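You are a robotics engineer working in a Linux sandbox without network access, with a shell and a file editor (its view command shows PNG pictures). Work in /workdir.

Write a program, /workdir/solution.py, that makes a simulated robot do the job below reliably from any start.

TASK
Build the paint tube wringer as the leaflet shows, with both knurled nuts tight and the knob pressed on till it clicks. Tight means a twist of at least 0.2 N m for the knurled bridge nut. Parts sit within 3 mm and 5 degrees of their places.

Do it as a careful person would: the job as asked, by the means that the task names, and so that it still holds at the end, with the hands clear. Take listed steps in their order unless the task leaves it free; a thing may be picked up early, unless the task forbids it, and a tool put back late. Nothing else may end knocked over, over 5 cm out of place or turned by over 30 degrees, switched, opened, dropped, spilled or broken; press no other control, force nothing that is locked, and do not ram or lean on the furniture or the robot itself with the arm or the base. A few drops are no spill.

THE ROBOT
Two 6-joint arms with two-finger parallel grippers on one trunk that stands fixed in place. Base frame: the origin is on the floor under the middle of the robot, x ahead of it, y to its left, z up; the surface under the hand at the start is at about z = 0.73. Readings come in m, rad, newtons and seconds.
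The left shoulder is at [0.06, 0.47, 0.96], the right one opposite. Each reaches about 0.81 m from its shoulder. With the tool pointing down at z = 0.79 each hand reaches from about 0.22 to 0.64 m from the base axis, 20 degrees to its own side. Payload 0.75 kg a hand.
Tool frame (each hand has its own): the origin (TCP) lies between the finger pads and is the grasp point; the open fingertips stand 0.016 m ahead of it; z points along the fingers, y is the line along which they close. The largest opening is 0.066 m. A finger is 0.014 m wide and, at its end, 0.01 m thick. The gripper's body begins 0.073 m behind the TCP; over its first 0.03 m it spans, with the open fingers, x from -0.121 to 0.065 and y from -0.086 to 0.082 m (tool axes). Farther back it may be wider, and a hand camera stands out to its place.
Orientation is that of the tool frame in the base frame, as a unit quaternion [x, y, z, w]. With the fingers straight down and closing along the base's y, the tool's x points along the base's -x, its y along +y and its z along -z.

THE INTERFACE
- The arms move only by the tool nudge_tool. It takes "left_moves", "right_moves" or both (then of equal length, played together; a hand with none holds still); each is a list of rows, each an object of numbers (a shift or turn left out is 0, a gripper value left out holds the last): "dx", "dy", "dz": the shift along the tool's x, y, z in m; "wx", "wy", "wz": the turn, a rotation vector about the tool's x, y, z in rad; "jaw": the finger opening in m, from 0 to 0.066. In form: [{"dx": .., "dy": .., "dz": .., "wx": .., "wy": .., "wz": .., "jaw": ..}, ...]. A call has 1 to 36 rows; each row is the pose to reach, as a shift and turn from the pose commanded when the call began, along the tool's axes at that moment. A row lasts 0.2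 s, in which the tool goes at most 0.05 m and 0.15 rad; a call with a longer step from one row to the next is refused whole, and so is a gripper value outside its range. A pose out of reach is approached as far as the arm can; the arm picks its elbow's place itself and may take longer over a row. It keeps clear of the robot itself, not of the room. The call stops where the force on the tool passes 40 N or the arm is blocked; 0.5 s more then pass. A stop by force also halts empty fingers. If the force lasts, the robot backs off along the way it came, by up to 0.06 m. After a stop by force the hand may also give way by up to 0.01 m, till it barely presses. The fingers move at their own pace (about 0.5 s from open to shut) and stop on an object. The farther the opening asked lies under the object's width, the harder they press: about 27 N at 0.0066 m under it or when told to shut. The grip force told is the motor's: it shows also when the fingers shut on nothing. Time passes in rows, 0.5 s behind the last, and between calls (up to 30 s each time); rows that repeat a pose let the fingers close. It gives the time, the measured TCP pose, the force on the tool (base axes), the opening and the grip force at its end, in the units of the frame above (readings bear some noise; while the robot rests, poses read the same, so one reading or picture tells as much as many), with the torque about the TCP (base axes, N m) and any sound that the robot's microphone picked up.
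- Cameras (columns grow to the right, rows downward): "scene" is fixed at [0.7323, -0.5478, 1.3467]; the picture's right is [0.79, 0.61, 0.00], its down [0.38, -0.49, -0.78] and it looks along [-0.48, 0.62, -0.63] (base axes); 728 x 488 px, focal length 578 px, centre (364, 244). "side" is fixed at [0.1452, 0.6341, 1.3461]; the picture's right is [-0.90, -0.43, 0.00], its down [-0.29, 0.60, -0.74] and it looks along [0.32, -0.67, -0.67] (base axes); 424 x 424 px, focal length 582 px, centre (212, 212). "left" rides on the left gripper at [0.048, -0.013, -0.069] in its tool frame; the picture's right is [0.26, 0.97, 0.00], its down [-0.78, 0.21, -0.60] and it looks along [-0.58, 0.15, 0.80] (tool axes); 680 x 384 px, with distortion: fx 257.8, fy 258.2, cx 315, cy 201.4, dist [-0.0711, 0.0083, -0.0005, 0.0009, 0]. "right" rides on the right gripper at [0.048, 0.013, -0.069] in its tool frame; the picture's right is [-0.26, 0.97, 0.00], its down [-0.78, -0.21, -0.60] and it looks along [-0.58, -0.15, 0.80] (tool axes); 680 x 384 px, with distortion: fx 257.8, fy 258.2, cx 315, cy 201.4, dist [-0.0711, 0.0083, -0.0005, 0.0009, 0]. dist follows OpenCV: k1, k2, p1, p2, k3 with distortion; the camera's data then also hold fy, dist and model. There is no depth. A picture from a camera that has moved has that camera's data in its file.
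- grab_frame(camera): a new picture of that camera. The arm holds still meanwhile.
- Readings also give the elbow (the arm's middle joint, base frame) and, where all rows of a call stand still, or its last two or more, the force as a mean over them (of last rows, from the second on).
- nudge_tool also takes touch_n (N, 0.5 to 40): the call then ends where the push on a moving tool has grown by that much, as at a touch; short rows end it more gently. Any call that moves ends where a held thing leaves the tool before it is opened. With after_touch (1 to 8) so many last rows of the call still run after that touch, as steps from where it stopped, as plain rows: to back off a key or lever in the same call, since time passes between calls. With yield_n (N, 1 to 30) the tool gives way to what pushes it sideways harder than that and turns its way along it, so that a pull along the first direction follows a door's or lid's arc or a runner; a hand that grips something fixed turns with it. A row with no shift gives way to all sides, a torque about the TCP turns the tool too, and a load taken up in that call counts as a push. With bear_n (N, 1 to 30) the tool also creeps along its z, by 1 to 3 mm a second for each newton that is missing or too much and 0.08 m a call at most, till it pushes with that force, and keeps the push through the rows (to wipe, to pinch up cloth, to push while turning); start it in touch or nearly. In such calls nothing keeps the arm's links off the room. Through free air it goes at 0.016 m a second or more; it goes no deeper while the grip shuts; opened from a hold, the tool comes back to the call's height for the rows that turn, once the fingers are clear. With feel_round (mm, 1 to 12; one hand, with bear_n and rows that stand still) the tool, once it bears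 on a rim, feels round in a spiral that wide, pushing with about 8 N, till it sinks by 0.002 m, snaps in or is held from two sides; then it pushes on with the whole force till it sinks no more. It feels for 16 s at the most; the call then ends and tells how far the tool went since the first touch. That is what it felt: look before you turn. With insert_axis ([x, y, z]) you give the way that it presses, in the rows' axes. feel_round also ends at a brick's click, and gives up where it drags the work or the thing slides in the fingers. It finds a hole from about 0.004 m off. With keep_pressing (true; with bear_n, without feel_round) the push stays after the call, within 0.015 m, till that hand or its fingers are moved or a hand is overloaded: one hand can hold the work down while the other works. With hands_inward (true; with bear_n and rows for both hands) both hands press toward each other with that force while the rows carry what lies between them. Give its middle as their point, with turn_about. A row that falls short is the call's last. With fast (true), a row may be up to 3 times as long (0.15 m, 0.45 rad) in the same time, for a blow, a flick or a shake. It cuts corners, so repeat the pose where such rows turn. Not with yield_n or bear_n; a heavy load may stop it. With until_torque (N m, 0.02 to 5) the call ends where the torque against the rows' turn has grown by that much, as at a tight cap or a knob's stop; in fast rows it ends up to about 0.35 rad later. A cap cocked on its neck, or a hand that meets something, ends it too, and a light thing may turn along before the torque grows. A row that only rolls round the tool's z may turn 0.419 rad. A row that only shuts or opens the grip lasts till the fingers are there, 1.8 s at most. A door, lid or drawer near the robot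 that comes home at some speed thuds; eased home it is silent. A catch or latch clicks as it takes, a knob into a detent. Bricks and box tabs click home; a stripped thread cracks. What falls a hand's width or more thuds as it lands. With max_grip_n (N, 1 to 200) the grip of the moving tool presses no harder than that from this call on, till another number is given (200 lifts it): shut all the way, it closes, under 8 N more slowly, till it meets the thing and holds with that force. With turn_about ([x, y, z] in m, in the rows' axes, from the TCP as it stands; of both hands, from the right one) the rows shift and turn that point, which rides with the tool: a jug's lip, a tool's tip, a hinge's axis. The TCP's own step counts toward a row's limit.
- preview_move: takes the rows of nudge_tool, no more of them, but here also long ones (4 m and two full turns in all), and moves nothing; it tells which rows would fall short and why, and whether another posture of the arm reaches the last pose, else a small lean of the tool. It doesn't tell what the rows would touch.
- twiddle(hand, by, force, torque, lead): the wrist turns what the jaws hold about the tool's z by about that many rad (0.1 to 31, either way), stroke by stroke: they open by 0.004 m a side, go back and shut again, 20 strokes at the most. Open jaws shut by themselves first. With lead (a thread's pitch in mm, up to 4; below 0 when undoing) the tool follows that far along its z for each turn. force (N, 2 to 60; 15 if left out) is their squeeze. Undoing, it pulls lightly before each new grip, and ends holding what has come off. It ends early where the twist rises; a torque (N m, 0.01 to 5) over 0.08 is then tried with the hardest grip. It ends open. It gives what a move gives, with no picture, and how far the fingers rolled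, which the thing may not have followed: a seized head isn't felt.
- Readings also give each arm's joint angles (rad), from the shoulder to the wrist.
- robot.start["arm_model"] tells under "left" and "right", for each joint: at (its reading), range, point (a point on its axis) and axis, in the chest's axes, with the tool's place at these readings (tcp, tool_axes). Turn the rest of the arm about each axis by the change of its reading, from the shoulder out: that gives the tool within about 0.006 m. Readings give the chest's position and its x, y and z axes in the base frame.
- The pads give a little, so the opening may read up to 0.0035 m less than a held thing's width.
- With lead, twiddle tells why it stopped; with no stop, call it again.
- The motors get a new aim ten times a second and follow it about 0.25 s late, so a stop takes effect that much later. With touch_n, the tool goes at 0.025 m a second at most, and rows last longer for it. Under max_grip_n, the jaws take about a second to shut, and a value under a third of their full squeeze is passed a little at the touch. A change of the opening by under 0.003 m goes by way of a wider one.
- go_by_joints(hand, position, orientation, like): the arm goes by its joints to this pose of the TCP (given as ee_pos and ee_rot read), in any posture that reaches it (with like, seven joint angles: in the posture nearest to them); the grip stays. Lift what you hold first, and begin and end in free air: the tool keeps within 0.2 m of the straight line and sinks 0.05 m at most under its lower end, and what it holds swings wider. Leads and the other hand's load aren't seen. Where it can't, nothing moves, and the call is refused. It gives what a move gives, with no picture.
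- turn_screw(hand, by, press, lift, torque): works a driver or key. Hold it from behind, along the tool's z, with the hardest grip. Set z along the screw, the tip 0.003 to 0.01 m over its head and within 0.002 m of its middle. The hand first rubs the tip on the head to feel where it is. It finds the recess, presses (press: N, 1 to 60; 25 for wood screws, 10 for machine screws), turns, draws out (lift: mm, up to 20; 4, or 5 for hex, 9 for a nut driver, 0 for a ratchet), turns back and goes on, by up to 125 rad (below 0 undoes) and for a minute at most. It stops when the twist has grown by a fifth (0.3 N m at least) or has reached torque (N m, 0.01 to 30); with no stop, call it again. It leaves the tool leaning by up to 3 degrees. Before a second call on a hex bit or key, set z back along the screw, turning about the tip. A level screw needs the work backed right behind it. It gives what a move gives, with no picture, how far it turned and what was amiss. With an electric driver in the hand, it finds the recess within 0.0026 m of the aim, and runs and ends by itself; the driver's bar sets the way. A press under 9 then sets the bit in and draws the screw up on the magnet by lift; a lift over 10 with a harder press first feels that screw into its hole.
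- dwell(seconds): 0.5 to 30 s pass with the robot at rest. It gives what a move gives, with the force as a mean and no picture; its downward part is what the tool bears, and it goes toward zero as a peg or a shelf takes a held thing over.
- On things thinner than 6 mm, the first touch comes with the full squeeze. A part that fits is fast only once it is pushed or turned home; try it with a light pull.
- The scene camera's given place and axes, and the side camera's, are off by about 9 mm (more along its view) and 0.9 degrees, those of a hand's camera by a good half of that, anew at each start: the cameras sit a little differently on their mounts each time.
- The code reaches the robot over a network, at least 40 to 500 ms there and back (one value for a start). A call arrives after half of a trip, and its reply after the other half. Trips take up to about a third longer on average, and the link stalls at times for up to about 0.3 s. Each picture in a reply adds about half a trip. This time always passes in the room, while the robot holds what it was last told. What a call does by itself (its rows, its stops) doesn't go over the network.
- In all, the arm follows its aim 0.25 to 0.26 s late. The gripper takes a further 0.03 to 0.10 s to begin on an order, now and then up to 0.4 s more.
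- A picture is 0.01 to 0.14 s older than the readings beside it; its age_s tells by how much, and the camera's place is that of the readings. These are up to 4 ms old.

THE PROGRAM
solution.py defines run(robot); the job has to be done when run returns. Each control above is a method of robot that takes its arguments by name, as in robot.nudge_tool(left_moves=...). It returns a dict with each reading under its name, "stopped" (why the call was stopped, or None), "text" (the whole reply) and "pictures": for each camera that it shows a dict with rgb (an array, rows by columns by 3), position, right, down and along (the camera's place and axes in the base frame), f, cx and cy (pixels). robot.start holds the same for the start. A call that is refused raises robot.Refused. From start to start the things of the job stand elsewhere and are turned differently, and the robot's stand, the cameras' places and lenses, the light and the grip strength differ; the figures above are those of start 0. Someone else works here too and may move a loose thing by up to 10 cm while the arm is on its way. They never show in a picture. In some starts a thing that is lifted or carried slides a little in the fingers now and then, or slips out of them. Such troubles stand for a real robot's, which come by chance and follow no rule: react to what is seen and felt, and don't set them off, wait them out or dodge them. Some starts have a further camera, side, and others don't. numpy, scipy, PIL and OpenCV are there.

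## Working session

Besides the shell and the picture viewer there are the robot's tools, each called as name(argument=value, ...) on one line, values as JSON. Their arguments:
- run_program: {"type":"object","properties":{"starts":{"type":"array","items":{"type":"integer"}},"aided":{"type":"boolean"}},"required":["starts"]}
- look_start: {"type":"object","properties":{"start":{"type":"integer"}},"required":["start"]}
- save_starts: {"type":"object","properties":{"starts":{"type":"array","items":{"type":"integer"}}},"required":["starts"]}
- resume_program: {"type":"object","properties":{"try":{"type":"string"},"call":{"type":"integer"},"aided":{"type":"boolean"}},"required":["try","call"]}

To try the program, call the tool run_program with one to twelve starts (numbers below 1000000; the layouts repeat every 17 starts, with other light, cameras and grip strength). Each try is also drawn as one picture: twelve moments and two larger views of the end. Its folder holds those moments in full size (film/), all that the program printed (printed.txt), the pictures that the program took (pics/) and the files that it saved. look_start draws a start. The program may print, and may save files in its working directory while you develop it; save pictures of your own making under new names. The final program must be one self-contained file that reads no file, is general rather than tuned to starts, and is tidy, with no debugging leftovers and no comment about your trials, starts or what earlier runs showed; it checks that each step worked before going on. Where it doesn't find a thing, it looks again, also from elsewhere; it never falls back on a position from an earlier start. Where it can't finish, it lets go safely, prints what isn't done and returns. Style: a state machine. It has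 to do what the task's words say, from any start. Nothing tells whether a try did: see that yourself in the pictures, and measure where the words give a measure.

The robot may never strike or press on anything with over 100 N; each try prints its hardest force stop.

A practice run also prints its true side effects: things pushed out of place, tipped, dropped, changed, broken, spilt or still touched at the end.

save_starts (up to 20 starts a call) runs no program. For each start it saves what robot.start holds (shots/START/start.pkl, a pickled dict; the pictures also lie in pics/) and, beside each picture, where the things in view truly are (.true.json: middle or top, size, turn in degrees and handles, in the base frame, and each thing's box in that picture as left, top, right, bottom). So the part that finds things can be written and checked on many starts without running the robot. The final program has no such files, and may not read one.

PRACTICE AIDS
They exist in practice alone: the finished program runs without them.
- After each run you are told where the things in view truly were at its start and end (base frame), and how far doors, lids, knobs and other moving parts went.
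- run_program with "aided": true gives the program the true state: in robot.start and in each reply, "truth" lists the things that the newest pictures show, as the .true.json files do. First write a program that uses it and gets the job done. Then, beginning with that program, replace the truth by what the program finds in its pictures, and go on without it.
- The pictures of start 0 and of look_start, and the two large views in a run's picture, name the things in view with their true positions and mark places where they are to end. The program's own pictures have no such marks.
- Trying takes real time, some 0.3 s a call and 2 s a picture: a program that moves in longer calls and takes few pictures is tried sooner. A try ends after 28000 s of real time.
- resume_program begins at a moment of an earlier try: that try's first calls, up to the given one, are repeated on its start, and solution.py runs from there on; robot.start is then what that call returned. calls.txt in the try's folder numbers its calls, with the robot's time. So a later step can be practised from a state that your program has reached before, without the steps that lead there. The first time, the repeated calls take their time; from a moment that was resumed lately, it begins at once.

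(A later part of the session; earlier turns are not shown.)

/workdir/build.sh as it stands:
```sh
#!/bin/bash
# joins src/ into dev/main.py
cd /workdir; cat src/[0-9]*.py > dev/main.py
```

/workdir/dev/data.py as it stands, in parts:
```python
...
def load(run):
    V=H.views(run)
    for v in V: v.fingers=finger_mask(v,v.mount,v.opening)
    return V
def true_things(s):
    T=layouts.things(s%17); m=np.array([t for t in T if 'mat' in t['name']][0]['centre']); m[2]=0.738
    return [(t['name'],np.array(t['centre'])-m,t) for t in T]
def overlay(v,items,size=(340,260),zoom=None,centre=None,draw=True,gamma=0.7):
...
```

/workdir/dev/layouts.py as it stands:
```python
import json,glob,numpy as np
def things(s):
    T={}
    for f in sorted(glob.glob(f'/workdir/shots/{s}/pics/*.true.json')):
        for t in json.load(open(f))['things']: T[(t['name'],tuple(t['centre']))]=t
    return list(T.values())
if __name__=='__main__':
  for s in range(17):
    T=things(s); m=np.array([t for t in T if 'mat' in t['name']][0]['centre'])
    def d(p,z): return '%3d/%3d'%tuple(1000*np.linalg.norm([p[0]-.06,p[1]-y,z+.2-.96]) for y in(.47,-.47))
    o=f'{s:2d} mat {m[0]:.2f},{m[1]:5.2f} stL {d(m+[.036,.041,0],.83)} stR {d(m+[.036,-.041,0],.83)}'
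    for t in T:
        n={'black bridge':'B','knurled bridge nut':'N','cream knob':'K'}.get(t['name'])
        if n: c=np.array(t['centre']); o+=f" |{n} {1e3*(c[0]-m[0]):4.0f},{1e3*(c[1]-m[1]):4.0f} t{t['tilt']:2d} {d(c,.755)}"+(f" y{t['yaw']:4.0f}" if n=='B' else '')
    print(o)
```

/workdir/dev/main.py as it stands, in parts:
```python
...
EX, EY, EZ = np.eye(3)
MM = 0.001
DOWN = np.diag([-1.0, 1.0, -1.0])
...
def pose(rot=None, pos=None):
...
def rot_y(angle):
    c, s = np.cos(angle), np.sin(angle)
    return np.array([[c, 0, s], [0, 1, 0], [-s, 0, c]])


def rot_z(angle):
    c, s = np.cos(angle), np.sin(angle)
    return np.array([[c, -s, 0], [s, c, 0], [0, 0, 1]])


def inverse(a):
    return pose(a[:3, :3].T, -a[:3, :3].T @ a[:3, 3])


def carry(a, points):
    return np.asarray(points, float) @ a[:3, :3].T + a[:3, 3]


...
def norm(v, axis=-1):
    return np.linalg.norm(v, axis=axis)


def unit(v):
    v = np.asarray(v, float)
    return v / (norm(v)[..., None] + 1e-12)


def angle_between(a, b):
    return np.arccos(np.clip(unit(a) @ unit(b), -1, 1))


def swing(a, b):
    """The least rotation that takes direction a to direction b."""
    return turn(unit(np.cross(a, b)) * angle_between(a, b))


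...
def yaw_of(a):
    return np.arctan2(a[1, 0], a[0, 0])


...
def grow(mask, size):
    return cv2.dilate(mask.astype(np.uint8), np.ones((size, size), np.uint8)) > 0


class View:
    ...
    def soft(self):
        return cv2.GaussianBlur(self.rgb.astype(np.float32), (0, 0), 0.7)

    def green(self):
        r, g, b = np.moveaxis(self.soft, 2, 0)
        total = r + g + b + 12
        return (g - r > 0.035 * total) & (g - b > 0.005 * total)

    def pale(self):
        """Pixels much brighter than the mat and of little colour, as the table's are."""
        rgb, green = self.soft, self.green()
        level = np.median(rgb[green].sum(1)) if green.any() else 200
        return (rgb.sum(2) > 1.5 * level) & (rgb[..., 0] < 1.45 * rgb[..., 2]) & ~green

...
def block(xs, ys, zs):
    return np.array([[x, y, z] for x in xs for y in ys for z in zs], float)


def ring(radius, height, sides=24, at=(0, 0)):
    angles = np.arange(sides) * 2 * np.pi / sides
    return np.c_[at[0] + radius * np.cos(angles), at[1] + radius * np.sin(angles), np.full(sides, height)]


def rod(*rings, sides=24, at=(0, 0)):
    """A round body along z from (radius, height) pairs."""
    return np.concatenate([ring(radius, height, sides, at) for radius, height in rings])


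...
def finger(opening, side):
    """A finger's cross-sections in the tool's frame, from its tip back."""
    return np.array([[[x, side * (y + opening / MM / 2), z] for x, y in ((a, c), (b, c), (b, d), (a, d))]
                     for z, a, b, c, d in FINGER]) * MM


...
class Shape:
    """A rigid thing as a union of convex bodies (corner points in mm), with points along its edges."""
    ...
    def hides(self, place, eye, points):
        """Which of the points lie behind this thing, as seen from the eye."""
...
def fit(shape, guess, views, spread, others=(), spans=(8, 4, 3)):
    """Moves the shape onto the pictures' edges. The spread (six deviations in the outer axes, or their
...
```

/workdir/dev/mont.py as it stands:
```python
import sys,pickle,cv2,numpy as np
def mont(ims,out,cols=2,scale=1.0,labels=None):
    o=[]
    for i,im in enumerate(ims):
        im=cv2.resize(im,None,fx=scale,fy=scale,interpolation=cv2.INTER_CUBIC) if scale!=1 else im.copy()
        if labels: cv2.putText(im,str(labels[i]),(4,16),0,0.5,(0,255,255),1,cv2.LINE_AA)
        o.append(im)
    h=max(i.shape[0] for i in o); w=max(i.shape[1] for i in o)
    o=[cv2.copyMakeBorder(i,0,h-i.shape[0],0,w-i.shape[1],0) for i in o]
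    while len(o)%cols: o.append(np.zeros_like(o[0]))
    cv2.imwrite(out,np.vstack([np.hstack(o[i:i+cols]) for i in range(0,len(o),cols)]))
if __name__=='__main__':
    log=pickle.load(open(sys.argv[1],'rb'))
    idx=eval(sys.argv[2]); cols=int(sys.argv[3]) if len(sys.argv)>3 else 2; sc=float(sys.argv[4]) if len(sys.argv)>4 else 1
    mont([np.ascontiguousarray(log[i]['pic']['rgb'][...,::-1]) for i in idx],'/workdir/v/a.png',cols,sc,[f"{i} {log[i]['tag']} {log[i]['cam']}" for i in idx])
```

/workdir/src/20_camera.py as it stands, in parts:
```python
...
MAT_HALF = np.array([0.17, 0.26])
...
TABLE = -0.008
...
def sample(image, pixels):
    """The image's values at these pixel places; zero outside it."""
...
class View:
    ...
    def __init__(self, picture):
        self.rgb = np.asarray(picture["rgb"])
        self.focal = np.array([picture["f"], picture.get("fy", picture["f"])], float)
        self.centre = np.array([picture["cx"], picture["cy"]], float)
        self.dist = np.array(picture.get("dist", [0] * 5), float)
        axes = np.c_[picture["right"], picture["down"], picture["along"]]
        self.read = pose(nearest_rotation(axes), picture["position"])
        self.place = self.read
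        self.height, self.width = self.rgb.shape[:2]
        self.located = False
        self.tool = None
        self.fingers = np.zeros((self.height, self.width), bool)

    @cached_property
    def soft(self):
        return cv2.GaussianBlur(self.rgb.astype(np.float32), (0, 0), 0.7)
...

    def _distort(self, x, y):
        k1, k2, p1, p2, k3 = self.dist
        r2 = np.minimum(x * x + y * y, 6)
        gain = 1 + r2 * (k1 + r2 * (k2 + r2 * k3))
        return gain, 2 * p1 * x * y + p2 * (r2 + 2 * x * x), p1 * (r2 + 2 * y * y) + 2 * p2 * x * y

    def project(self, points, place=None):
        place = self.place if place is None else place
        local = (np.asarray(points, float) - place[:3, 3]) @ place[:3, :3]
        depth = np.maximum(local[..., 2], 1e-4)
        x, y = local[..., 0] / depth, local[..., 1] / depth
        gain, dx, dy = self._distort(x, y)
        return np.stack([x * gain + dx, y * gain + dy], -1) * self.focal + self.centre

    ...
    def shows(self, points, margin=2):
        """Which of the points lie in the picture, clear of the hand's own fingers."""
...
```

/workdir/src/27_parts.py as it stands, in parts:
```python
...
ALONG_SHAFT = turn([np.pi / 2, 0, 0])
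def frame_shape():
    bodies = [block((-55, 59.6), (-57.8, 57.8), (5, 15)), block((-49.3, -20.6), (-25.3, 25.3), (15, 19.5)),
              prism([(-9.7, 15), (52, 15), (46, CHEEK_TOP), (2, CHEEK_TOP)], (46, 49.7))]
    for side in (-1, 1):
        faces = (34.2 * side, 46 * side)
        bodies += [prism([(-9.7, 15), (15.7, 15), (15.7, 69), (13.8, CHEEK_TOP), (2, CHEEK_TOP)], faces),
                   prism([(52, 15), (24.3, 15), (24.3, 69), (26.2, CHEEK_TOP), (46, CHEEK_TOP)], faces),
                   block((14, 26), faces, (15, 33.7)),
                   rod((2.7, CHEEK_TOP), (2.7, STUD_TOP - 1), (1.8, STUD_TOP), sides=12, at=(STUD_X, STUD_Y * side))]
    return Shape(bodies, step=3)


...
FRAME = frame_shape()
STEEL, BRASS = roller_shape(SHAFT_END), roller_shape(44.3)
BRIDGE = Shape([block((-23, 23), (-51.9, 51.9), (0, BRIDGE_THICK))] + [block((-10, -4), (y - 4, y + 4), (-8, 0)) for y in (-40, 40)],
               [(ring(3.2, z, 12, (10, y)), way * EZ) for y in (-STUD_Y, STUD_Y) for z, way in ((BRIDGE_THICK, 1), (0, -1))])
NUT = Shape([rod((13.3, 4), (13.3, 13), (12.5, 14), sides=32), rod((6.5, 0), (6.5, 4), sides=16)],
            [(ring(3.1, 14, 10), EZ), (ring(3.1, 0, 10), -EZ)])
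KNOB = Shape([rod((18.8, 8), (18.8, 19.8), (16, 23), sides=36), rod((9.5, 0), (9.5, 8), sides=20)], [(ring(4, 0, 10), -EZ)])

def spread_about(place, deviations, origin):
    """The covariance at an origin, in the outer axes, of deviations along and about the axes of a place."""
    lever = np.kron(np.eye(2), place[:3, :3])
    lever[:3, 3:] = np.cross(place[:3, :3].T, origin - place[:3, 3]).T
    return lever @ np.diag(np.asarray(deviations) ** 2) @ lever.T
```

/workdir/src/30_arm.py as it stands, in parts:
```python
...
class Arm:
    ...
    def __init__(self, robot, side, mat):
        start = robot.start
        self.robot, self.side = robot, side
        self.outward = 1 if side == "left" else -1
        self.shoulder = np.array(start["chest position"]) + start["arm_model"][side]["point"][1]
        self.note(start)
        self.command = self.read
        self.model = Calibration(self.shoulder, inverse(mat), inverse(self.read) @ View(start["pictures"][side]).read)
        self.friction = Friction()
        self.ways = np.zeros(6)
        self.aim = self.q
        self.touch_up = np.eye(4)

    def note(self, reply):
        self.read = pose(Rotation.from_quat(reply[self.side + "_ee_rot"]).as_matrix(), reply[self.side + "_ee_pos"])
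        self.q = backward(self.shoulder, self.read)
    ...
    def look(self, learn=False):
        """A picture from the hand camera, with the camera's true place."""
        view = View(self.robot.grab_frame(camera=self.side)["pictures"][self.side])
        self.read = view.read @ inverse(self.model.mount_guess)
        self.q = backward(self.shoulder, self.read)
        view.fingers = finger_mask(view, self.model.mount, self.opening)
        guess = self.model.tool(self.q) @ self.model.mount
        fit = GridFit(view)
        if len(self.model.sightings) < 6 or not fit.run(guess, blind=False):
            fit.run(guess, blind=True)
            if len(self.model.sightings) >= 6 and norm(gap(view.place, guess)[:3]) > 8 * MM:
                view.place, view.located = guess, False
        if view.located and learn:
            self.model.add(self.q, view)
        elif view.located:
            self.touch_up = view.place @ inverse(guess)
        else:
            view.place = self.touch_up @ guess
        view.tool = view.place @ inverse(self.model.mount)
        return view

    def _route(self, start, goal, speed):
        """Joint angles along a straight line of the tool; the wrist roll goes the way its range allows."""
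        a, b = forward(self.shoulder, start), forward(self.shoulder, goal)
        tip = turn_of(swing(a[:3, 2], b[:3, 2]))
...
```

View /workdir/v/a.png

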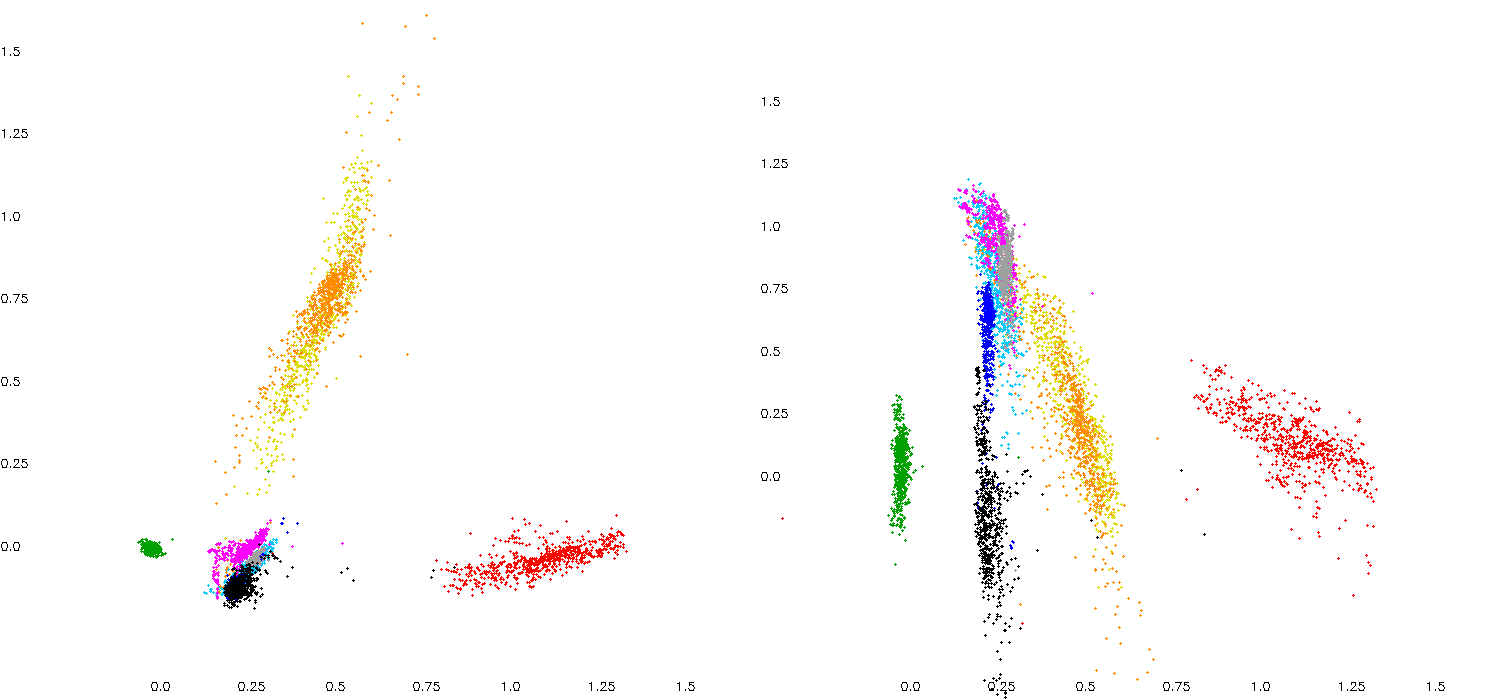

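```bash
cd /workdir && cat runs/019_start22/solution.py; cat runs/019_start22/printed.txt | cut -c1-170 | head -30; grep -c . runs/019_start22/calls.txt; tail -3 runs/019_start22/calls.txt | cut -c1-200; cd dev; python3 - <<'E'
from data import *
for run in ('019_start22','019_start29'):
    for v in load(run)[::3]:
        g=v.green(); print(v.side,g.sum(),np.median(v.soft[g],0),np.percentile(v.soft[v.pale()],60,axis=0))
E
```

```text
import sys; sys.path.insert(0,'/workdir/dev')
from exp import *
import exp,io,contextlib
def extra(a):
    o=a.outward; az=np.arctan2(*(-a.root[1::-1]))
    for tx,ty,yaw in ((-0.07,0.2,0),(0.08,0.2,-40),(0.0,0.25,60),(0.09,0.03,-150)):
        for k in range(14):
            ax=np.cross(EZ,unit(a.root*[-1,-1,0]))
            G=vantage(a,np.array([tx,ty*o,0]),0.24,az+np.radians(yaw)*o,-ax*0.06*k)
            G[2,3]=max(G[2,3],0.135)
            if a.reaches(G,0.58): a.move(G,wait=2); v=a.look(learn=True); break
def run(robot):
    robot,L,R=setup(robot)
    for a in(L,R): a.reset_command()
    with contextlib.redirect_stdout(io.StringIO()):
        R.move(park(R)); calibrate(L); extra(L); L.move(park(L)); calibrate(R); extra(R); R.move(park(R))
    H.dump((L,R),f'state_{robot.n}.pkl'); print('calls',robot.n,len(L.model.sightings),len(R.model.sightings))
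calls 63 14 13
63
61 158.3 s grab_frame
62 166.5 s nudge_tool
63 168.3 s nudge_tool
left 63968 [69.63 87.49 78.79] [207.25 188.88 173.58]
left 85072 [66.29 83.46 75.45] [217.33 206.53 200.02]
left 76480 [59.72 74.45 66.81] [205.92 188.49 173.38]
left 93363 [60.3  76.39 68.56] [189.47 173.85 160.38]
left 43426 [74.86 94.22 84.14] [209.38 190.11 174.21]
right 67787 [62.64 79.07 69.38] [208.3  195.73 178.55]
right 75093 [61.4  78.41 68.47] [198.95 184.89 168.03]
right 74628 [62.87 79.15 69.38] [210.16 195.97 177.77]
right 53676 [66.82 84.76 74.38] [196.18 182.4  165.2 ]
right 81835 [69.65 88.41 77.11] [200.47 185.86 166.61]
left 65983 [63.15 87.34 80.29] [192.48 192.03 182.02]
left 86481 [63.92 88.24 81.51] [198.22 205.53 200.45]
left 80302 [56.88 79.09 72.01] [176.58 177.25 167.61]
left 89477 [64.29 89.35 82.05] [196.94 197.65 187.76]
left 42642 [65.56 90.43 83.09] [191.63 189.12 177.61]
right 77204 [ 82.75 102.98  89.61] [237.39 220.82 202.31]
right 63141 [76.81 95.44 82.99] [214.21 196.44 177.45]
right 78382 [73.52 91.25 79.27] [208.24 191.33 173.32]
right 50782 [ 89.03 111.07  96.85] [233.29 214.51 193.96]
right 88626 [ 88.09 109.57  95.48] [250.41 231.04 209.72]
```

```bash
cd /workdir && python3 - <<'E'
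import re
p='src/20_camera.py'; s=open(p).read()
s=s.replace('''        self.fingers = np.zeros((self.height, self.width), bool)

''','''        self.fingers = np.zeros((self.height, self.width), bool)
        self.mat_colour = None

''')
s=s.replace('''    def _distort(self, x, y):''','''    def tinted(self, tint, points):
        """Which of the points look like this material. The mat's colour is the white balance."""
        r, g, b = np.moveaxis(np.log((sample(self.soft, self.project(points)) + 4) / (self.mat_colour + 4)), -1, 0)
        light, warm, yellow = (r + g + b) / 3, r - g, g - b
        plain = (warm > 0.12) & (warm < 0.45) & (yellow < 0.15)
        return {"red": (warm > 0.65) & (yellow < 0.25),
                "gold": (warm > 0.12) & (yellow > 0.15) & (yellow > warm - 0.2),
                "black": plain & (light < 0.42) & (yellow < warm - 0.27),
                "cream": plain & (light > 0.45) & (yellow > warm - 0.305),
                "grey": plain & (light > 0.1)}[tint]

    def _distort(self, x, y):''')
open(p,'w').write(s)
p='src/30_arm.py'; s=open(p).read()
s=s.replace('''        self.touch_up = np.eye(4)

''','''        self.touch_up = np.eye(4)
        self.mat_colours = []

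''',1)
s=s.replace('''        view.tool = view.place @ inverse(self.model.mount)
''','''        view.tool = view.place @ inverse(self.model.mount)
        if learn or not self.mat_colours:
            green = view.green()
            self.mat_colours.append(np.median(view.soft[green], 0) if green.any() else [70, 90, 80])
        view.mat_colour = np.median(self.mat_colours, 0)
''')
open(p,'w').write(s)
p='src/27_parts.py'; s=open(p).read()
i=s.index('def spread_about')
s=s[:i]+'''FIXTURES = Shape([block((x - 15, x + 15), (y - 5, y + 5), (0, 19)) for x in (-60, 40) for y in (134, 216)]
                 + [block((46, 88), (y - 5, y + 5), (0, 9)) for y in (-145, -195)] + [rod((4, 0), (4, 12), sides=8, at=(-105, -165))], step=20)
ROBOT_SLAB = Shape([block((-300, 179), (-700, 700), (770, 836))], step=500)


'''+s[i:]
open(p,'w').write(s)
E
cat > src/35_kinds.py <<'E'
# ---------------------------------------------------------------------------------------------- grips

class Grip:
    """A way to hold a part: the tool's pose in the part's frame. A rough one only serves to shift the part."""

    def __init__(self, rot, point, floor, width, opening, cost, pad=3.5, rough=False):
        """The fingers' ends come down to the height floor, and their line pad passes through the point (mm)."""
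        lowest = (np.concatenate([finger(opening * MM, side)[:2].reshape(-1, 3) for side in (-1, 1)]) @ rot[2]).min()
        height = floor * MM - lowest
        depth = (point[2] * MM - height - pad * MM * rot[2, 0]) / rot[2, 2]
        self.tool = pose(rot, np.array(point) * MM - rot @ [pad * MM, 0, depth])
        self.width, self.opening, self.cost, self.rough = width * MM, opening * MM, cost, rough


def leaned(degrees):
    return DOWN @ rot_y(np.radians(degrees))


def lean_cost(degrees):
    return (degrees / 25) ** 2


class Kind:
    """A sort of part: its shape and look, how it may be held, how it is symmetric and how it may lie."""

    def __init__(self, shape, tint, grips, turns, rests):
        self.shape, self.tint, self.grips, self.rests = shape, tint, grips, rests
        self.turns = [pose(rot) for rot in turns]
        body = shape.bodies[0]
        self.centre = (body.min(0) + body.max(0)) / 2
        self.inside = self.centre + 0.6 * (np.linspace(body, self.centre, 3, endpoint=False).reshape(-1, 3) - self.centre)

    def squared(self, place):
        """The same pose of a round part, with its x level."""
        if len(self.turns) == 1:
            return place
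        axis = place[:3, 2]
        x = unit(np.cross(EZ, axis) if abs(axis[2]) < 0.995 else np.cross(EY, axis))
        return pose(np.c_[x, np.cross(axis, x), axis], place[:3, 3])

    def lying(self, rot, spot, floor=0.0):
        """The pose with this attitude, its centre over the spot and its lowest point on the floor."""
        return pose(rot, [*(spot[:2] - (rot @ self.centre)[:2]), floor - (self.shape.corners @ rot[2]).min()])


def about_z(step):
    return [rot_z(angle) for angle in np.radians(np.arange(0, 360, step))]


def round_rests():
    tipped = [rot @ rot_y(angle) for angle in (0.75, 1.7) for rot in about_z(45)]
    return [np.eye(3), rot_y(np.pi)] + tipped


def roller_grips():
    """Made for a roller that lies along y on the floor, then put into the roller's own axes."""
    grips = []
    for flip in (-np.pi / 2, np.pi / 2):
        for lean in range(-40, 41, 10):
            for along in (0, -12, 12):
                grip = Grip(rot_z(flip) @ leaned(lean), (0, along, 0), -8.5, 21.4, 35, lean_cost(lean) + abs(along) / 12)
                grip.tool = pose(ALONG_SHAFT.T) @ grip.tool
                grips.append(grip)
    return grips


def bridge_grips():
    return [Grip(rot_y(np.radians(skew)) @ rot_z(flip) @ leaned(lean), (0, along, 6), 3.2 - abs(skew) * 0.35, 46, 55,
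                 lean_cost(lean) + abs(along) / 12 + abs(skew) / 8, rough=skew != 0)
            for skew in (0, -14, 14) for flip in (-np.pi / 2, np.pi / 2) for lean in range(-45, 46, 15) for along in (0, -15, 15)]


BRIDGE_REST = rot_y(0.283)
ROLLER_RESTS = [rot @ ALONG_SHAFT for rot in about_z(22.5)]
NUT_GRIPS = [Grip(leaned(lean), (0, 0, 8), 2, 26.4, 40, lean_cost(lean), pad=1 if lean == 0 else 3.5) for lean in range(-50, 51, 10)]
KNOB_GRIPS = [Grip(leaned(lean), (0, 0, 13), 4, 37.6, 50, lean_cost(lean) / 2) for lean in range(-50, 51, 5)]
STEEL_KIND = Kind(STEEL, "grey", roller_grips(), about_z(180), ROLLER_RESTS)
BRASS_KIND = Kind(BRASS, "gold", roller_grips(), about_z(180) + [rot_y(np.pi) @ rot for rot in about_z(180)], ROLLER_RESTS[:8])
BRIDGE_KIND = Kind(BRIDGE, "black", bridge_grips(), [np.eye(3)], [rot @ tip for rot in about_z(22.5) for tip in (BRIDGE_REST, np.eye(3))])
NUT_KIND = Kind(NUT, "gold", NUT_GRIPS, about_z(15), round_rests())
KNOB_KIND = Kind(KNOB, "cream", KNOB_GRIPS, about_z(15), round_rests())
FRAME_KIND = Kind(FRAME, "red", [], [np.eye(3)], about_z(22.5))


E
cat > src/40_search.py <<'E'
# ---------------------------------------------------------------------------------------------- finding parts

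FLAT = np.array([4 * MM, 4 * MM, 1e-6, 1e-6, 1e-6, 0.05])
LOOSE = np.array([6 * MM, 6 * MM, 5 * MM, 0.25, 0.25, 0.25])
SEARCH_CELL = 0.003
SEARCH_AREA = np.stack(np.meshgrid(np.arange(-0.2, 0.19, SEARCH_CELL), np.arange(-0.43, 0.4, SEARCH_CELL), [0.008], indexing="ij"), -1)[:, :, 0]


def floor_at(points):
    return np.where((np.abs(np.asarray(points)[..., :2]) < MAT_HALF).all(-1), 0.0, TABLE)


def in_sight(view, points, others):
    seen = view.shows(points)
    for shape, place in others:
        seen[seen] = ~shape.hides(place, view.place[:3, 3], points[seen])
    return seen


def cover(kind, place, views, others):
    """The share of the part's place that has the part's colour."""
    points = carry(place, kind.inside)
    seen = [view.tinted(kind.tint, points)[in_sight(view, points, others)] for view in views]
    seen = np.concatenate(seen)
    return seen.mean() if len(seen) > 3 else 0.0


def best_views(views, spot, others, count):
    """The views that show this spot best."""
    points = spot + np.r_[ring(0.015, 0.0, 8), [[0, 0, 0.005]]]
    worth = np.array([in_sight(view, points, others).mean() ** 2 / norm(view.place[:3, 3] - spot) for view in views])
    return [views[i] for i in np.argsort(-worth)[:count] if worth[i] > 0]


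def patches(kind, views, others, count):
    """Spots on the table that have the part's colour over an area of about its size."""
    points = SEARCH_AREA.reshape(-1, 3)
    votes, looks = np.zeros((2, len(points)), np.float32)
    for view in views:
        seen = unit(view.place[:3, 3] - points)[:, 2] > 0.4
        seen[seen] = in_sight(view, points[seen], others)
        votes[seen] += view.tinted(kind.tint, points[seen])
        looks += seen
    share = (votes / (looks + 0.5)).reshape(SEARCH_AREA.shape[:2])
    if kind.tint == "grey":
        share *= floor_at(SEARCH_AREA) == 0
    size = np.sort(np.ptp(kind.shape.bodies[0], axis=0))[1:].mean() / 4 / SEARCH_CELL
    blob = cv2.GaussianBlur(share, (0, 0), size) - 0.7 * cv2.GaussianBlur(share, (0, 0), 2.5 * size)
    peaks = (blob >= cv2.dilate(blob, np.ones((9, 9)))) & (blob > 0.08)
    return SEARCH_AREA[peaks][np.argsort(-blob[peaks])][:count]


def identify(kind, spot, views, others):
    """The pose that best explains the pictures of a part near this spot, and how well it does."""
    views = best_views(views, spot, others, 7)
    if not views:
        return None, 0.0
    spread = FLAT * [3, 3, 1, 1, 1, 4] if kind is FRAME_KIND else LOOSE
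    floor = -5 * MM if kind is FRAME_KIND else 0.0

    def rated(guess, views, spans):
        place, score = fit(kind.shape, guess, views, spread, others, spans)
        corners = carry(place, kind.shape.corners)
        sunk = max(0.0, (floor_at(corners) - corners[:, 2]).max() - 1.5 * MM)
        return place, score * np.sqrt(cover(kind, place, views, others)) - 30 * sunk

    tries = [rated(kind.lying(rot, spot, floor_at(spot) - floor), views[:3], (12, 8, 5)) for rot in kind.rests]
    tries = [place for place, _ in sorted(tries, key=lambda found: -found[1])[:4]]
    place, score = max((rated(place, views, (8, 5, 3)) for place in tries), key=lambda found: found[1])
    if kind in (BRIDGE_KIND, STEEL_KIND):
        twin = place @ pose(rot_z(np.pi) if kind is BRIDGE_KIND else rot_y(np.pi))
        place, score = max((rated(place, views, (4, 3)), rated(twin, views, (4, 3))), key=lambda found: found[1])
    return kind.squared(place), score


def search(kind, views, others, count):
    """Up to count poses of parts of this kind, the surest first."""
    found = []
    for spot in patches(kind, views, others, count + 3):
        place, score = identify(kind, spot, views, others)
        if score > 0.25 and all(norm(place[:3, 3] - other[:3, 3]) > 0.015 for other, _ in found):
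            found.append((place, score))
        if sum(score > 0.5 for _, score in found) >= count:
            break
    return sorted(found, key=lambda item: -item[1])[:count]


E
./build.sh; cat > dev/det.py <<'E'
from data import *
import time
def loadc(run):
    V=[v for v in load(run)]
    for side in('left','right'):
        ref=np.median([np.median(v.soft[v.green()],0) for v in V if v.side==side],0)
        for v in V:
            if v.side==side: v.mat_colour=ref
    return V
if __name__=='__main__':
  ims=[]
  for run in sys.argv[1:]:
    s=int(run.split('start')[1]); T=true_things(s); V=[v for v in loadc(run) if v.located]
    m=np.array([t for t in layouts.things(s%17) if 'mat' in t['name']][0]['centre']); m[2]=.738
    others=[(ROBOT_SLAB,pose(None,-m))]; t0=time.time()
    for kind,name,n in ((FRAME_KIND,'frame',1),(STEEL_KIND,'steel',1),(BRASS_KIND,'brass',1),(BRIDGE_KIND,'bridge',1),(NUT_KIND,'nut',2),(KNOB_KIND,'knob',1)):
        F=search(kind,V,others,n); o=''
        for p,sc in F:
            c=carry(p,kind.shape.corners); c=(c.min(0)+c.max(0))/2
            tr=min([t for t in T if t[0].split()[-1]==name or t[0].split()[0]==name],key=lambda t:norm(t[1]-c))
            o+=f' | {sc:.2f} e{((c-tr[1])*1e3).round(1)} tilt {np.degrees(np.arccos(p[2,2])):.0f}/{tr[2]["tilt"]}'+(f' yaw {np.degrees(yaw_of(p))-90:.0f}/{tr[2]["yaw"]}' if name in('bridge','frame') else '')
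            if name in('bridge','nut','knob'): ims.append(overlay(best_views(V,c,others,1)[0],[(kind.shape,p)],(250,190)))
            others.append((kind.shape,p))
        print(s,name,o,f'{time.time()-t0:.0f}s')
  mont(ims,'/workdir/v/a.png',8,0.8)
E
cd dev; python3 det.py 019_start19 019_start22 019_start24 019_start26 019_start27 019_start29 006_start3 006_start13
```

```text
19 frame  3s
19 steel  | 0.61 e[-0.3  0.1 -0.2] tilt 90/90 5s
19 brass  | 0.39 e[ 1.1  8.7 -3.6] tilt 78/90 7s
19 bridge  | 0.77 e[0.2 0.6 0.1] tilt 1/0 yaw -7/-7.0 9s
19 nut  | 0.70 e[0.3 0.4 0.4] tilt 7/0 | 0.67 e[-0.3  0.2  0.7] tilt 6/0 10s
19 knob  | 0.57 e[0.  0.1 0.9] tilt 0/0 11s
22 frame  2s
22 steel  | 0.57 e[-0.3  0.4 -0.7] tilt 90/90 4s
22 brass  | 0.44 e[ 0.4  9.2 -2. ] tilt 81/90 6s
22 bridge  | 0.52 e[-219.5  -22.3    6.6] tilt 52/5 yaw -270/-79.0 11s
22 nut  | 0.74 e[-0.   0.3  0.8] tilt 3/0 | 0.70 e[0.1 0.1 0.5] tilt 7/0 12s
22 knob  | 0.49 e[-1.1 -1.6  2.3] tilt 40/39 16s
24 frame  2s
24 steel  | 0.67 e[-0.3  0.4 -0.4] tilt 90/90 4s
24 brass  | 0.45 e[-0.8  1.3 -3.3] tilt 92/90 6s
24 bridge  | 0.39 e[  2.5 -14.1   0.4] tilt 4/4 yaw -80/-80.0 12s
24 nut  | 0.65 e[0.4 0.2 0.4] tilt 5/0 | 0.65 e[-0.5 -0.5  2. ] tilt 45/44 14s
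24 knob  | 0.65 e[0.  0.2 0.8] tilt 1/0 15s
26 frame  2s
26 steel  | 0.42 e[ 0.1 10.  -1.6] tilt 83/90 6s
26 brass  | 0.41 e[ 1.2  8.9 -3.9] tilt 79/90 7s
26 bridge  | 0.62 e[ 0.5 -1.4  3.8] tilt 17/16 yaw -164/-164.0 9s
26 nut  | 0.69 e[ 0.6 -0.   0.1] tilt 7/0 | 0.62 e[-0.   0.3  0.7] tilt 4/0 11s
26 knob  | 0.51 e[-0.   0.4  0.8] tilt 1/0 12s
27 frame  2s
27 steel  | 0.62 e[ 0.7  0.2 -0.2] tilt 90/90 4s
27 brass  | 0.40 e[ 2.5  8.8 -4.6] tilt 81/90 5s
27 bridge  | 0.67 e[-0.1 -1.6  3.5] tilt 16/16 yaw -180/-180.0 7s
27 nut  | 0.73 e[ 0.5 -0.2  0.1] tilt 7/0 | 0.62 e[-0.1  0.6  1.2] tilt 5/0 10s
27 knob  | 0.40 e[0.2 0.1 0.5] tilt 3/0 11s
29 frame  3s
29 steel  | 0.55 e[-0.3  0.4 -0.9] tilt 90/90 5s
29 brass  | 0.34 e[ 1.5  8.5 -4.4] tilt 79/90 7s
29 bridge  | 0.73 e[-0.9  0.3  3.5] tilt 16/16 yaw 89/89.0 9s
29 nut  | 0.69 e[0.3 0.3 0.4] tilt 7/0 | 0.67 e[0.1 0.1 0.3] tilt 3/0 11s
29 knob  | 0.40 e[-0.4  0.5  0.2] tilt 2/0 15s
3 frame  3s
3 steel  | 0.41 e[-0.3 13.5 -0.7] tilt 90/90 6s
3 brass  8s
3 bridge  | 0.61 e[-307.6 -196.3    7.6] tilt 48/16 yaw 89/67.0 12s
3 nut  | 0.73 e[-0.2 -0.3  0.2] tilt 8/0 | 0.61 e[-0.6 -1.7 -1.3] tilt 5/0 13s
3 knob  | 0.65 e[0.1 0.2 0.8] tilt 0/0 15s
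13 frame  2s
13 steel  | 0.40 e[-0.1 25.2 -0.9] tilt 90/90 5s
13 brass  | 0.38 e[ 1.2  9.1 -3.4] tilt 80/90 7s
13 bridge  | 0.26 e[-1.8  1.6  0.9] tilt 19/33 yaw -184/178.0 12s
13 nut  | 0.68 e[ 0.2 -0.2  0.1] tilt 6/0 | 0.67 e[0.4 0.2 0.5] tilt 8/0 14s
13 knob  | 0.67 e[-0.2  0.2  0.8] tilt 1/0 15s
```

```bash
cd /workdir && python3 - <<'E'
p='src/40_search.py'; s=open(p).read()
i=s.index('def patches')
s=s[:i]+'''def colour_map(tint, views, others):
    """Over the table: the share of the views that see this colour there."""
    points = SEARCH_AREA.reshape(-1, 3)
    votes, looks = np.zeros((2, len(points)), np.float32)
    for view in views:
        seen = unit(view.place[:3, 3] - points)[:, 2] > 0.4
        seen[seen] = in_sight(view, points[seen], others)
        votes[seen] += view.tinted(tint, points[seen])
        looks += seen
    return ((votes + 0.1) / (looks + 0.3)).reshape(SEARCH_AREA.shape[:2])


def guesses(kind, views, others, count):
    """For each patch of the part's colour and about its size, the ways the part might lie there."""
    share, matches = colour_map(kind.tint, views, others), []
    half = int(kind.shape.radius / SEARCH_CELL) + 5
    for rot in kind.rests:
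        outline = ((kind.shape.bodies[0] - kind.centre) @ rot.T)[:, 1::-1] / SEARCH_CELL + half
        inside = cv2.fillConvexPoly(np.zeros((2 * half + 1,) * 2, np.float32), cv2.convexHull(outline.round().astype(np.int32)), 1)
        around = grow(inside, 9) - inside
        matches.append(cv2.filter2D(share, -1, inside / inside.sum() - around / around.sum()))
    matches = np.array(matches)
    best = matches.max(0)
    peaks = np.argwhere((best >= cv2.dilate(best, np.ones((11, 11)))) & (best > 0.1))
    for i, j in sorted(peaks, key=lambda peak: -best[tuple(peak)])[:count]:
        near = np.s_[max(i - 3, 0):i + 4, max(j - 3, 0):j + 4]
        spots = [(match[near].max(), SEARCH_AREA[near].reshape(-1, 3)[match[near].argmax()]) for match in matches]
        yield [kind.lying(rot, spot, floor_at(spot)) for rot, (match, spot) in zip(kind.rests, spots) if match > 0.65 * best[i, j]]


def rate(kind, guess, views, others, spread, spans):
    """The fitted pose, and from 0 to 1 how well edges and colour agree with it."""
    place, score = fit(kind.shape, guess, views, spread, others, spans)
    corners = carry(place, kind.shape.corners)
    sunk = max(0.0, (floor_at(corners) - corners[:, 2]).max() - 2 * MM)
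    return place, score * np.sqrt(cover(kind, place, views, others)) - 30 * sunk


def identify(kind, starts, views, others):
    """The pose that best explains the pictures, from these first guesses. A plain way of lying is preferred."""
    views = best_views(views, carry(starts[0], kind.centre), others, 7)
    spread = FLAT * 2 if kind is FRAME_KIND else LOOSE

    def top(found):
        return sorted(found, key=lambda item: -item[1])

    tries = top(rate(kind, start, views[:3], others, spread, (12, 8, 5)) for start in starts)
    place, score = top(rate(kind, place, views, others, spread, (8, 5, 3)) for place, _ in tries[:4])[0]
    if kind.twin is not None:
        place, score = top(rate(kind, place @ flip, views, others, spread, (4, 3)) for flip in (np.eye(4), kind.twin))[0]
    spot = carry(place, kind.centre)
    for upright in kind.uprights(place):
        if angle_between(place[:3, :3] @ upright, EZ) < 0.25:
            rest = kind.lying(swing(place[:3, :3] @ upright, EZ) @ place[:3, :3], spot, floor_at(spot))
            rest, rest_score = rate(kind, rest, views, others, FLAT, (4, 3))
            if rest_score > 0.88 * score:
                return kind.squared(rest), max(score, rest_score)
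    return kind.squared(place), score


def search(kind, views, others, count):
    """Up to count poses of parts of this kind with their scores, the surest first."""
    found = []
    for starts in guesses(kind, views, others, count + 3):
        place, score = identify(kind, starts, views, others)
        if score > 0.25 and all(norm(place[:3, 3] - other[:3, 3]) > 0.015 for other, _ in found):
            found.append((place, score))
        if sum(score > 0.5 for _, score in found) >= count:
            break
    return sorted(found, key=lambda item: -item[1])[:count]


'''
open(p,'w').write(s)
p='src/35_kinds.py'; s=open(p).read()
s=s.replace('''    def __init__(self, shape, tint, grips, turns, rests):
        self.shape, self.tint, self.grips, self.rests = shape, tint, grips, rests
''','''    def __init__(self, shape, tint, grips, turns, rests, twin=None):
        self.shape, self.tint, self.grips, self.rests = shape, tint, grips, rests
        self.twin = None if twin is None else pose(twin)
''')
s=s.replace('''    def lying(self''','''    def uprights(self, place):
        """The part's own directions that point up when it lies on a level floor."""
        if self.tint in ("gold", "grey") and self.shape is not NUT:
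            return [unit(place[2, :3] * [1, 1, 0])]
        return [BRIDGE_REST[2]] if self.shape is BRIDGE else [EZ, -EZ]

    def lying(self''')
s=s.replace("about_z(180), ROLLER_RESTS)","about_z(180), ROLLER_RESTS, rot_y(np.pi))")
s=s.replace("[np.eye(3)], [rot @ tip for rot in about_z(22.5) for tip in (BRIDGE_REST, np.eye(3))])","[np.eye(3)],\n                   [rot @ rot_y(tip) for rot in about_z(15) for tip in (0, 0.283, 0.55)], rot_z(np.pi))")
s=s.replace("[np.eye(3)], about_z(22.5))","[np.eye(3)], about_z(15))")
s=s.replace('if self.tint in ("gold", "grey") and self.shape is not NUT:','if self.shape in (STEEL, BRASS):')
open(p,'w').write(s)
p='src/27_parts.py'; s=open(p).read()
s=s.replace("(-57.8, 57.8), (5, 15))","(-57.8, 57.8), (5, 15))")
s=s.replace("    return Shape(bodies, step=3)","    return Shape(bodies, step=3)")
open(p,'w').write(s)
p='src/35_kinds.py'; s=open(p).read()
s=s.replace('''        return pose(rot, [*(spot[:2] - (rot @ self.centre)[:2]), floor - (self.shape.corners @ rot[2]).min()])''','''        height = 0.0 if self.shape is FRAME else -(self.shape.corners @ rot[2]).min()
        return pose(rot, [*(spot[:2] - (rot @ self.centre)[:2]), floor + height])''')
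open(p,'w').write(s)
p='dev/det.py'; s=open(p).read()
s=s.replace("others=[(ROBOT_SLAB,pose(None,-m))]","others=[(ROBOT_SLAB,pose(None,-m)),(FIXTURES,np.eye(4))]")
open(p,'w').write(s)
E
./build.sh; cd dev; python3 det.py 019_start19 019_start22 019_start24 019_start26 019_start27 019_start29 006_start3 006_start13
```

```text
19 frame  | 0.61 e[-0.8  0.3  3.1] tilt 0/0 yaw -90/-90.0 4s
19 steel  | 0.67 e[-0.3  0.1 -0.3] tilt 90/90 6s
19 brass  | 0.70 e[-0.2  0.  -0.7] tilt 91/90 7s
19 bridge  | 0.77 e[0.2 0.6 0.1] tilt 1/0 yaw -7/-7.0 10s
19 nut  | 0.70 e[0.1 0.3 0. ] tilt nan/0 | 0.67 e[-0.1  0.3  0. ] tilt 0/0 14s
19 knob  | 0.57 e[ 0.3 -0.   0.5] tilt 0/0 16s
22 frame  | 0.61 e[-0.7  0.3  3.1] tilt 0/0 yaw -90/-90.0 4s
22 steel  | 0.63 e[-0.4  0.2 -0.4] tilt 90/90 5s
22 brass  | 0.67 e[ 0.   0.1 -0.8] tilt 91/90 7s
22 bridge  | 0.70 e[-0.2 -0.   0.8] tilt 5/5 yaw -79/-79.0 11s
22 nut  | 0.74 e[-0.   0.2  0. ] tilt 0/0 | 0.70 e[-0.1  0.2  0. ] tilt 0/0 14s
22 knob  | 0.49 e[-1.1 -1.6  2.3] tilt 40/39 18s
24 frame  | 0.63 e[-0.8  0.3  3.1] tilt 0/0 yaw -90/-90.0 5s
24 steel  | 0.73 e[-0.3  0.4 -0.4] tilt 90/90 7s
24 brass  | 0.66 e[-0.2  0.2 -1. ] tilt 91/90 9s
24 bridge  | 0.66 e[-0.1  0.2  0.4] tilt 4/4 yaw -80/-80.0 13s
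24 nut  | 0.65 e[0.2 0.2 0. ] tilt nan/0 | 0.65 e[-0.5 -0.4  2.1] tilt 45/44 16s
24 knob  | 0.66 e[-0.2  0.1  0.5] tilt 0/0 19s
26 frame  | 0.63 e[-0.7  0.3  3.1] tilt 0/0 yaw -90/-90.0 4s
26 steel  | 0.69 e[-0.4  0.1 -0.3] tilt 90/90 5s
26 brass  | 0.73 e[-0.1  0.2 -0.9] tilt 91/90 7s
26 bridge  | 0.62 e[ 0.4 -1.4  3.8] tilt 16/16 yaw -164/-164.0 11s
26 nut  | 0.69 e[ 0.   0.1 -0. ] tilt 0/0 | 0.62 e[-0.   0.3  0. ] tilt 0/0 14s
26 knob  | 0.51 e[-0.1  0.2  0.5] tilt 0/0 16s
27 frame  | 0.64 e[0.2 0.3 3.1] tilt 0/0 yaw -90/-90.0 4s
27 steel  | 0.68 e[ 0.7  0.2 -0.3] tilt 90/90 6s
27 brass  | 0.72 e[ 0.9  0.1 -0.9] tilt 91/90 8s
27 bridge  | 0.68 e[-0.2 -1.6  3.8] tilt 16/16 yaw -180/-180.0 11s
27 nut  | 0.76 e[0.1 0.3 0. ] tilt 0/0 | 0.62 e[0.6 0.2 0. ] tilt 0/0 15s
27 knob  | 0.40 e[ 0.4 -0.3  0.5] tilt 0/0 20s
29 frame  | 0.59 e[-0.8  0.3  3.1] tilt 0/0 yaw -90/-90.0 4s
29 steel  | 0.61 e[-0.3  0.2 -0.7] tilt 90/90 6s
29 brass  | 0.69 e[-0.3 -0.  -0.6] tilt 91/90 7s
29 bridge  | 0.73 e[-1.1  0.3  3.8] tilt 16/16 yaw 89/89.0 12s
29 nut  | 0.69 e[0.1 0.2 0. ] tilt 0/0 | 0.67 e[0.1 0.2 0. ] tilt 0/0 15s
29 knob  | 0.40 e[-0.5  0.4  0.5] tilt 0/0 19s
3 frame  | 0.61 e[-0.7  0.4  3.1] tilt 0/0 yaw -90/-90.0 3s
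3 steel  | 0.63 e[-0.2  0.2 -0.7] tilt 90/90 5s
3 brass  | 0.63 e[ 0.1  0.1 -0.9] tilt 91/90 7s
3 bridge  | 0.62 e[-1.   1.   3.8] tilt 16/16 yaw 67/67.0 10s
3 nut  | 0.73 e[-0.1  0.1  0. ] tilt 0/0 | 0.63 e[0.2 0.7 0. ] tilt 0/0 13s
3 knob  | 0.67 e[0.2 0.1 0.5] tilt 0/0 16s
13 frame  | 0.62 e[-0.7  0.3  3.1] tilt 0/0 yaw -90/-90.0 4s
13 steel  | 0.61 e[-0.3 -0.  -0.6] tilt 90/90 6s
13 brass  | 0.67 e[-0.  -0.  -0.8] tilt 91/90 7s
13 bridge  | 0.73 e[-0.1 -2.4  3.2] tilt 33/33 yaw -182/178.0 10s
13 nut  | 0.69 e[0.2 0.3 0. ] tilt 0/0 | 0.67 e[0.1 0.2 0. ] tilt 0/0 13s
13 knob  | 0.67 e[-0.2 -0.1  0.5] tilt 0/0 17s/workdir/dev/det.py:21: RuntimeWarning: invalid value encountered in arccos
  o+=f' | {sc:.2f} e{((c-tr[1])*1e3).round(1)} tilt {np.degrees(np.arccos(p[2,2])):.0f}/{tr[2]["tilt"]}'+(f' yaw {np.degrees(yaw_of(p))-90:.0f}/{tr[2]["yaw"]}' if name in('bridge','frame') else '')
```

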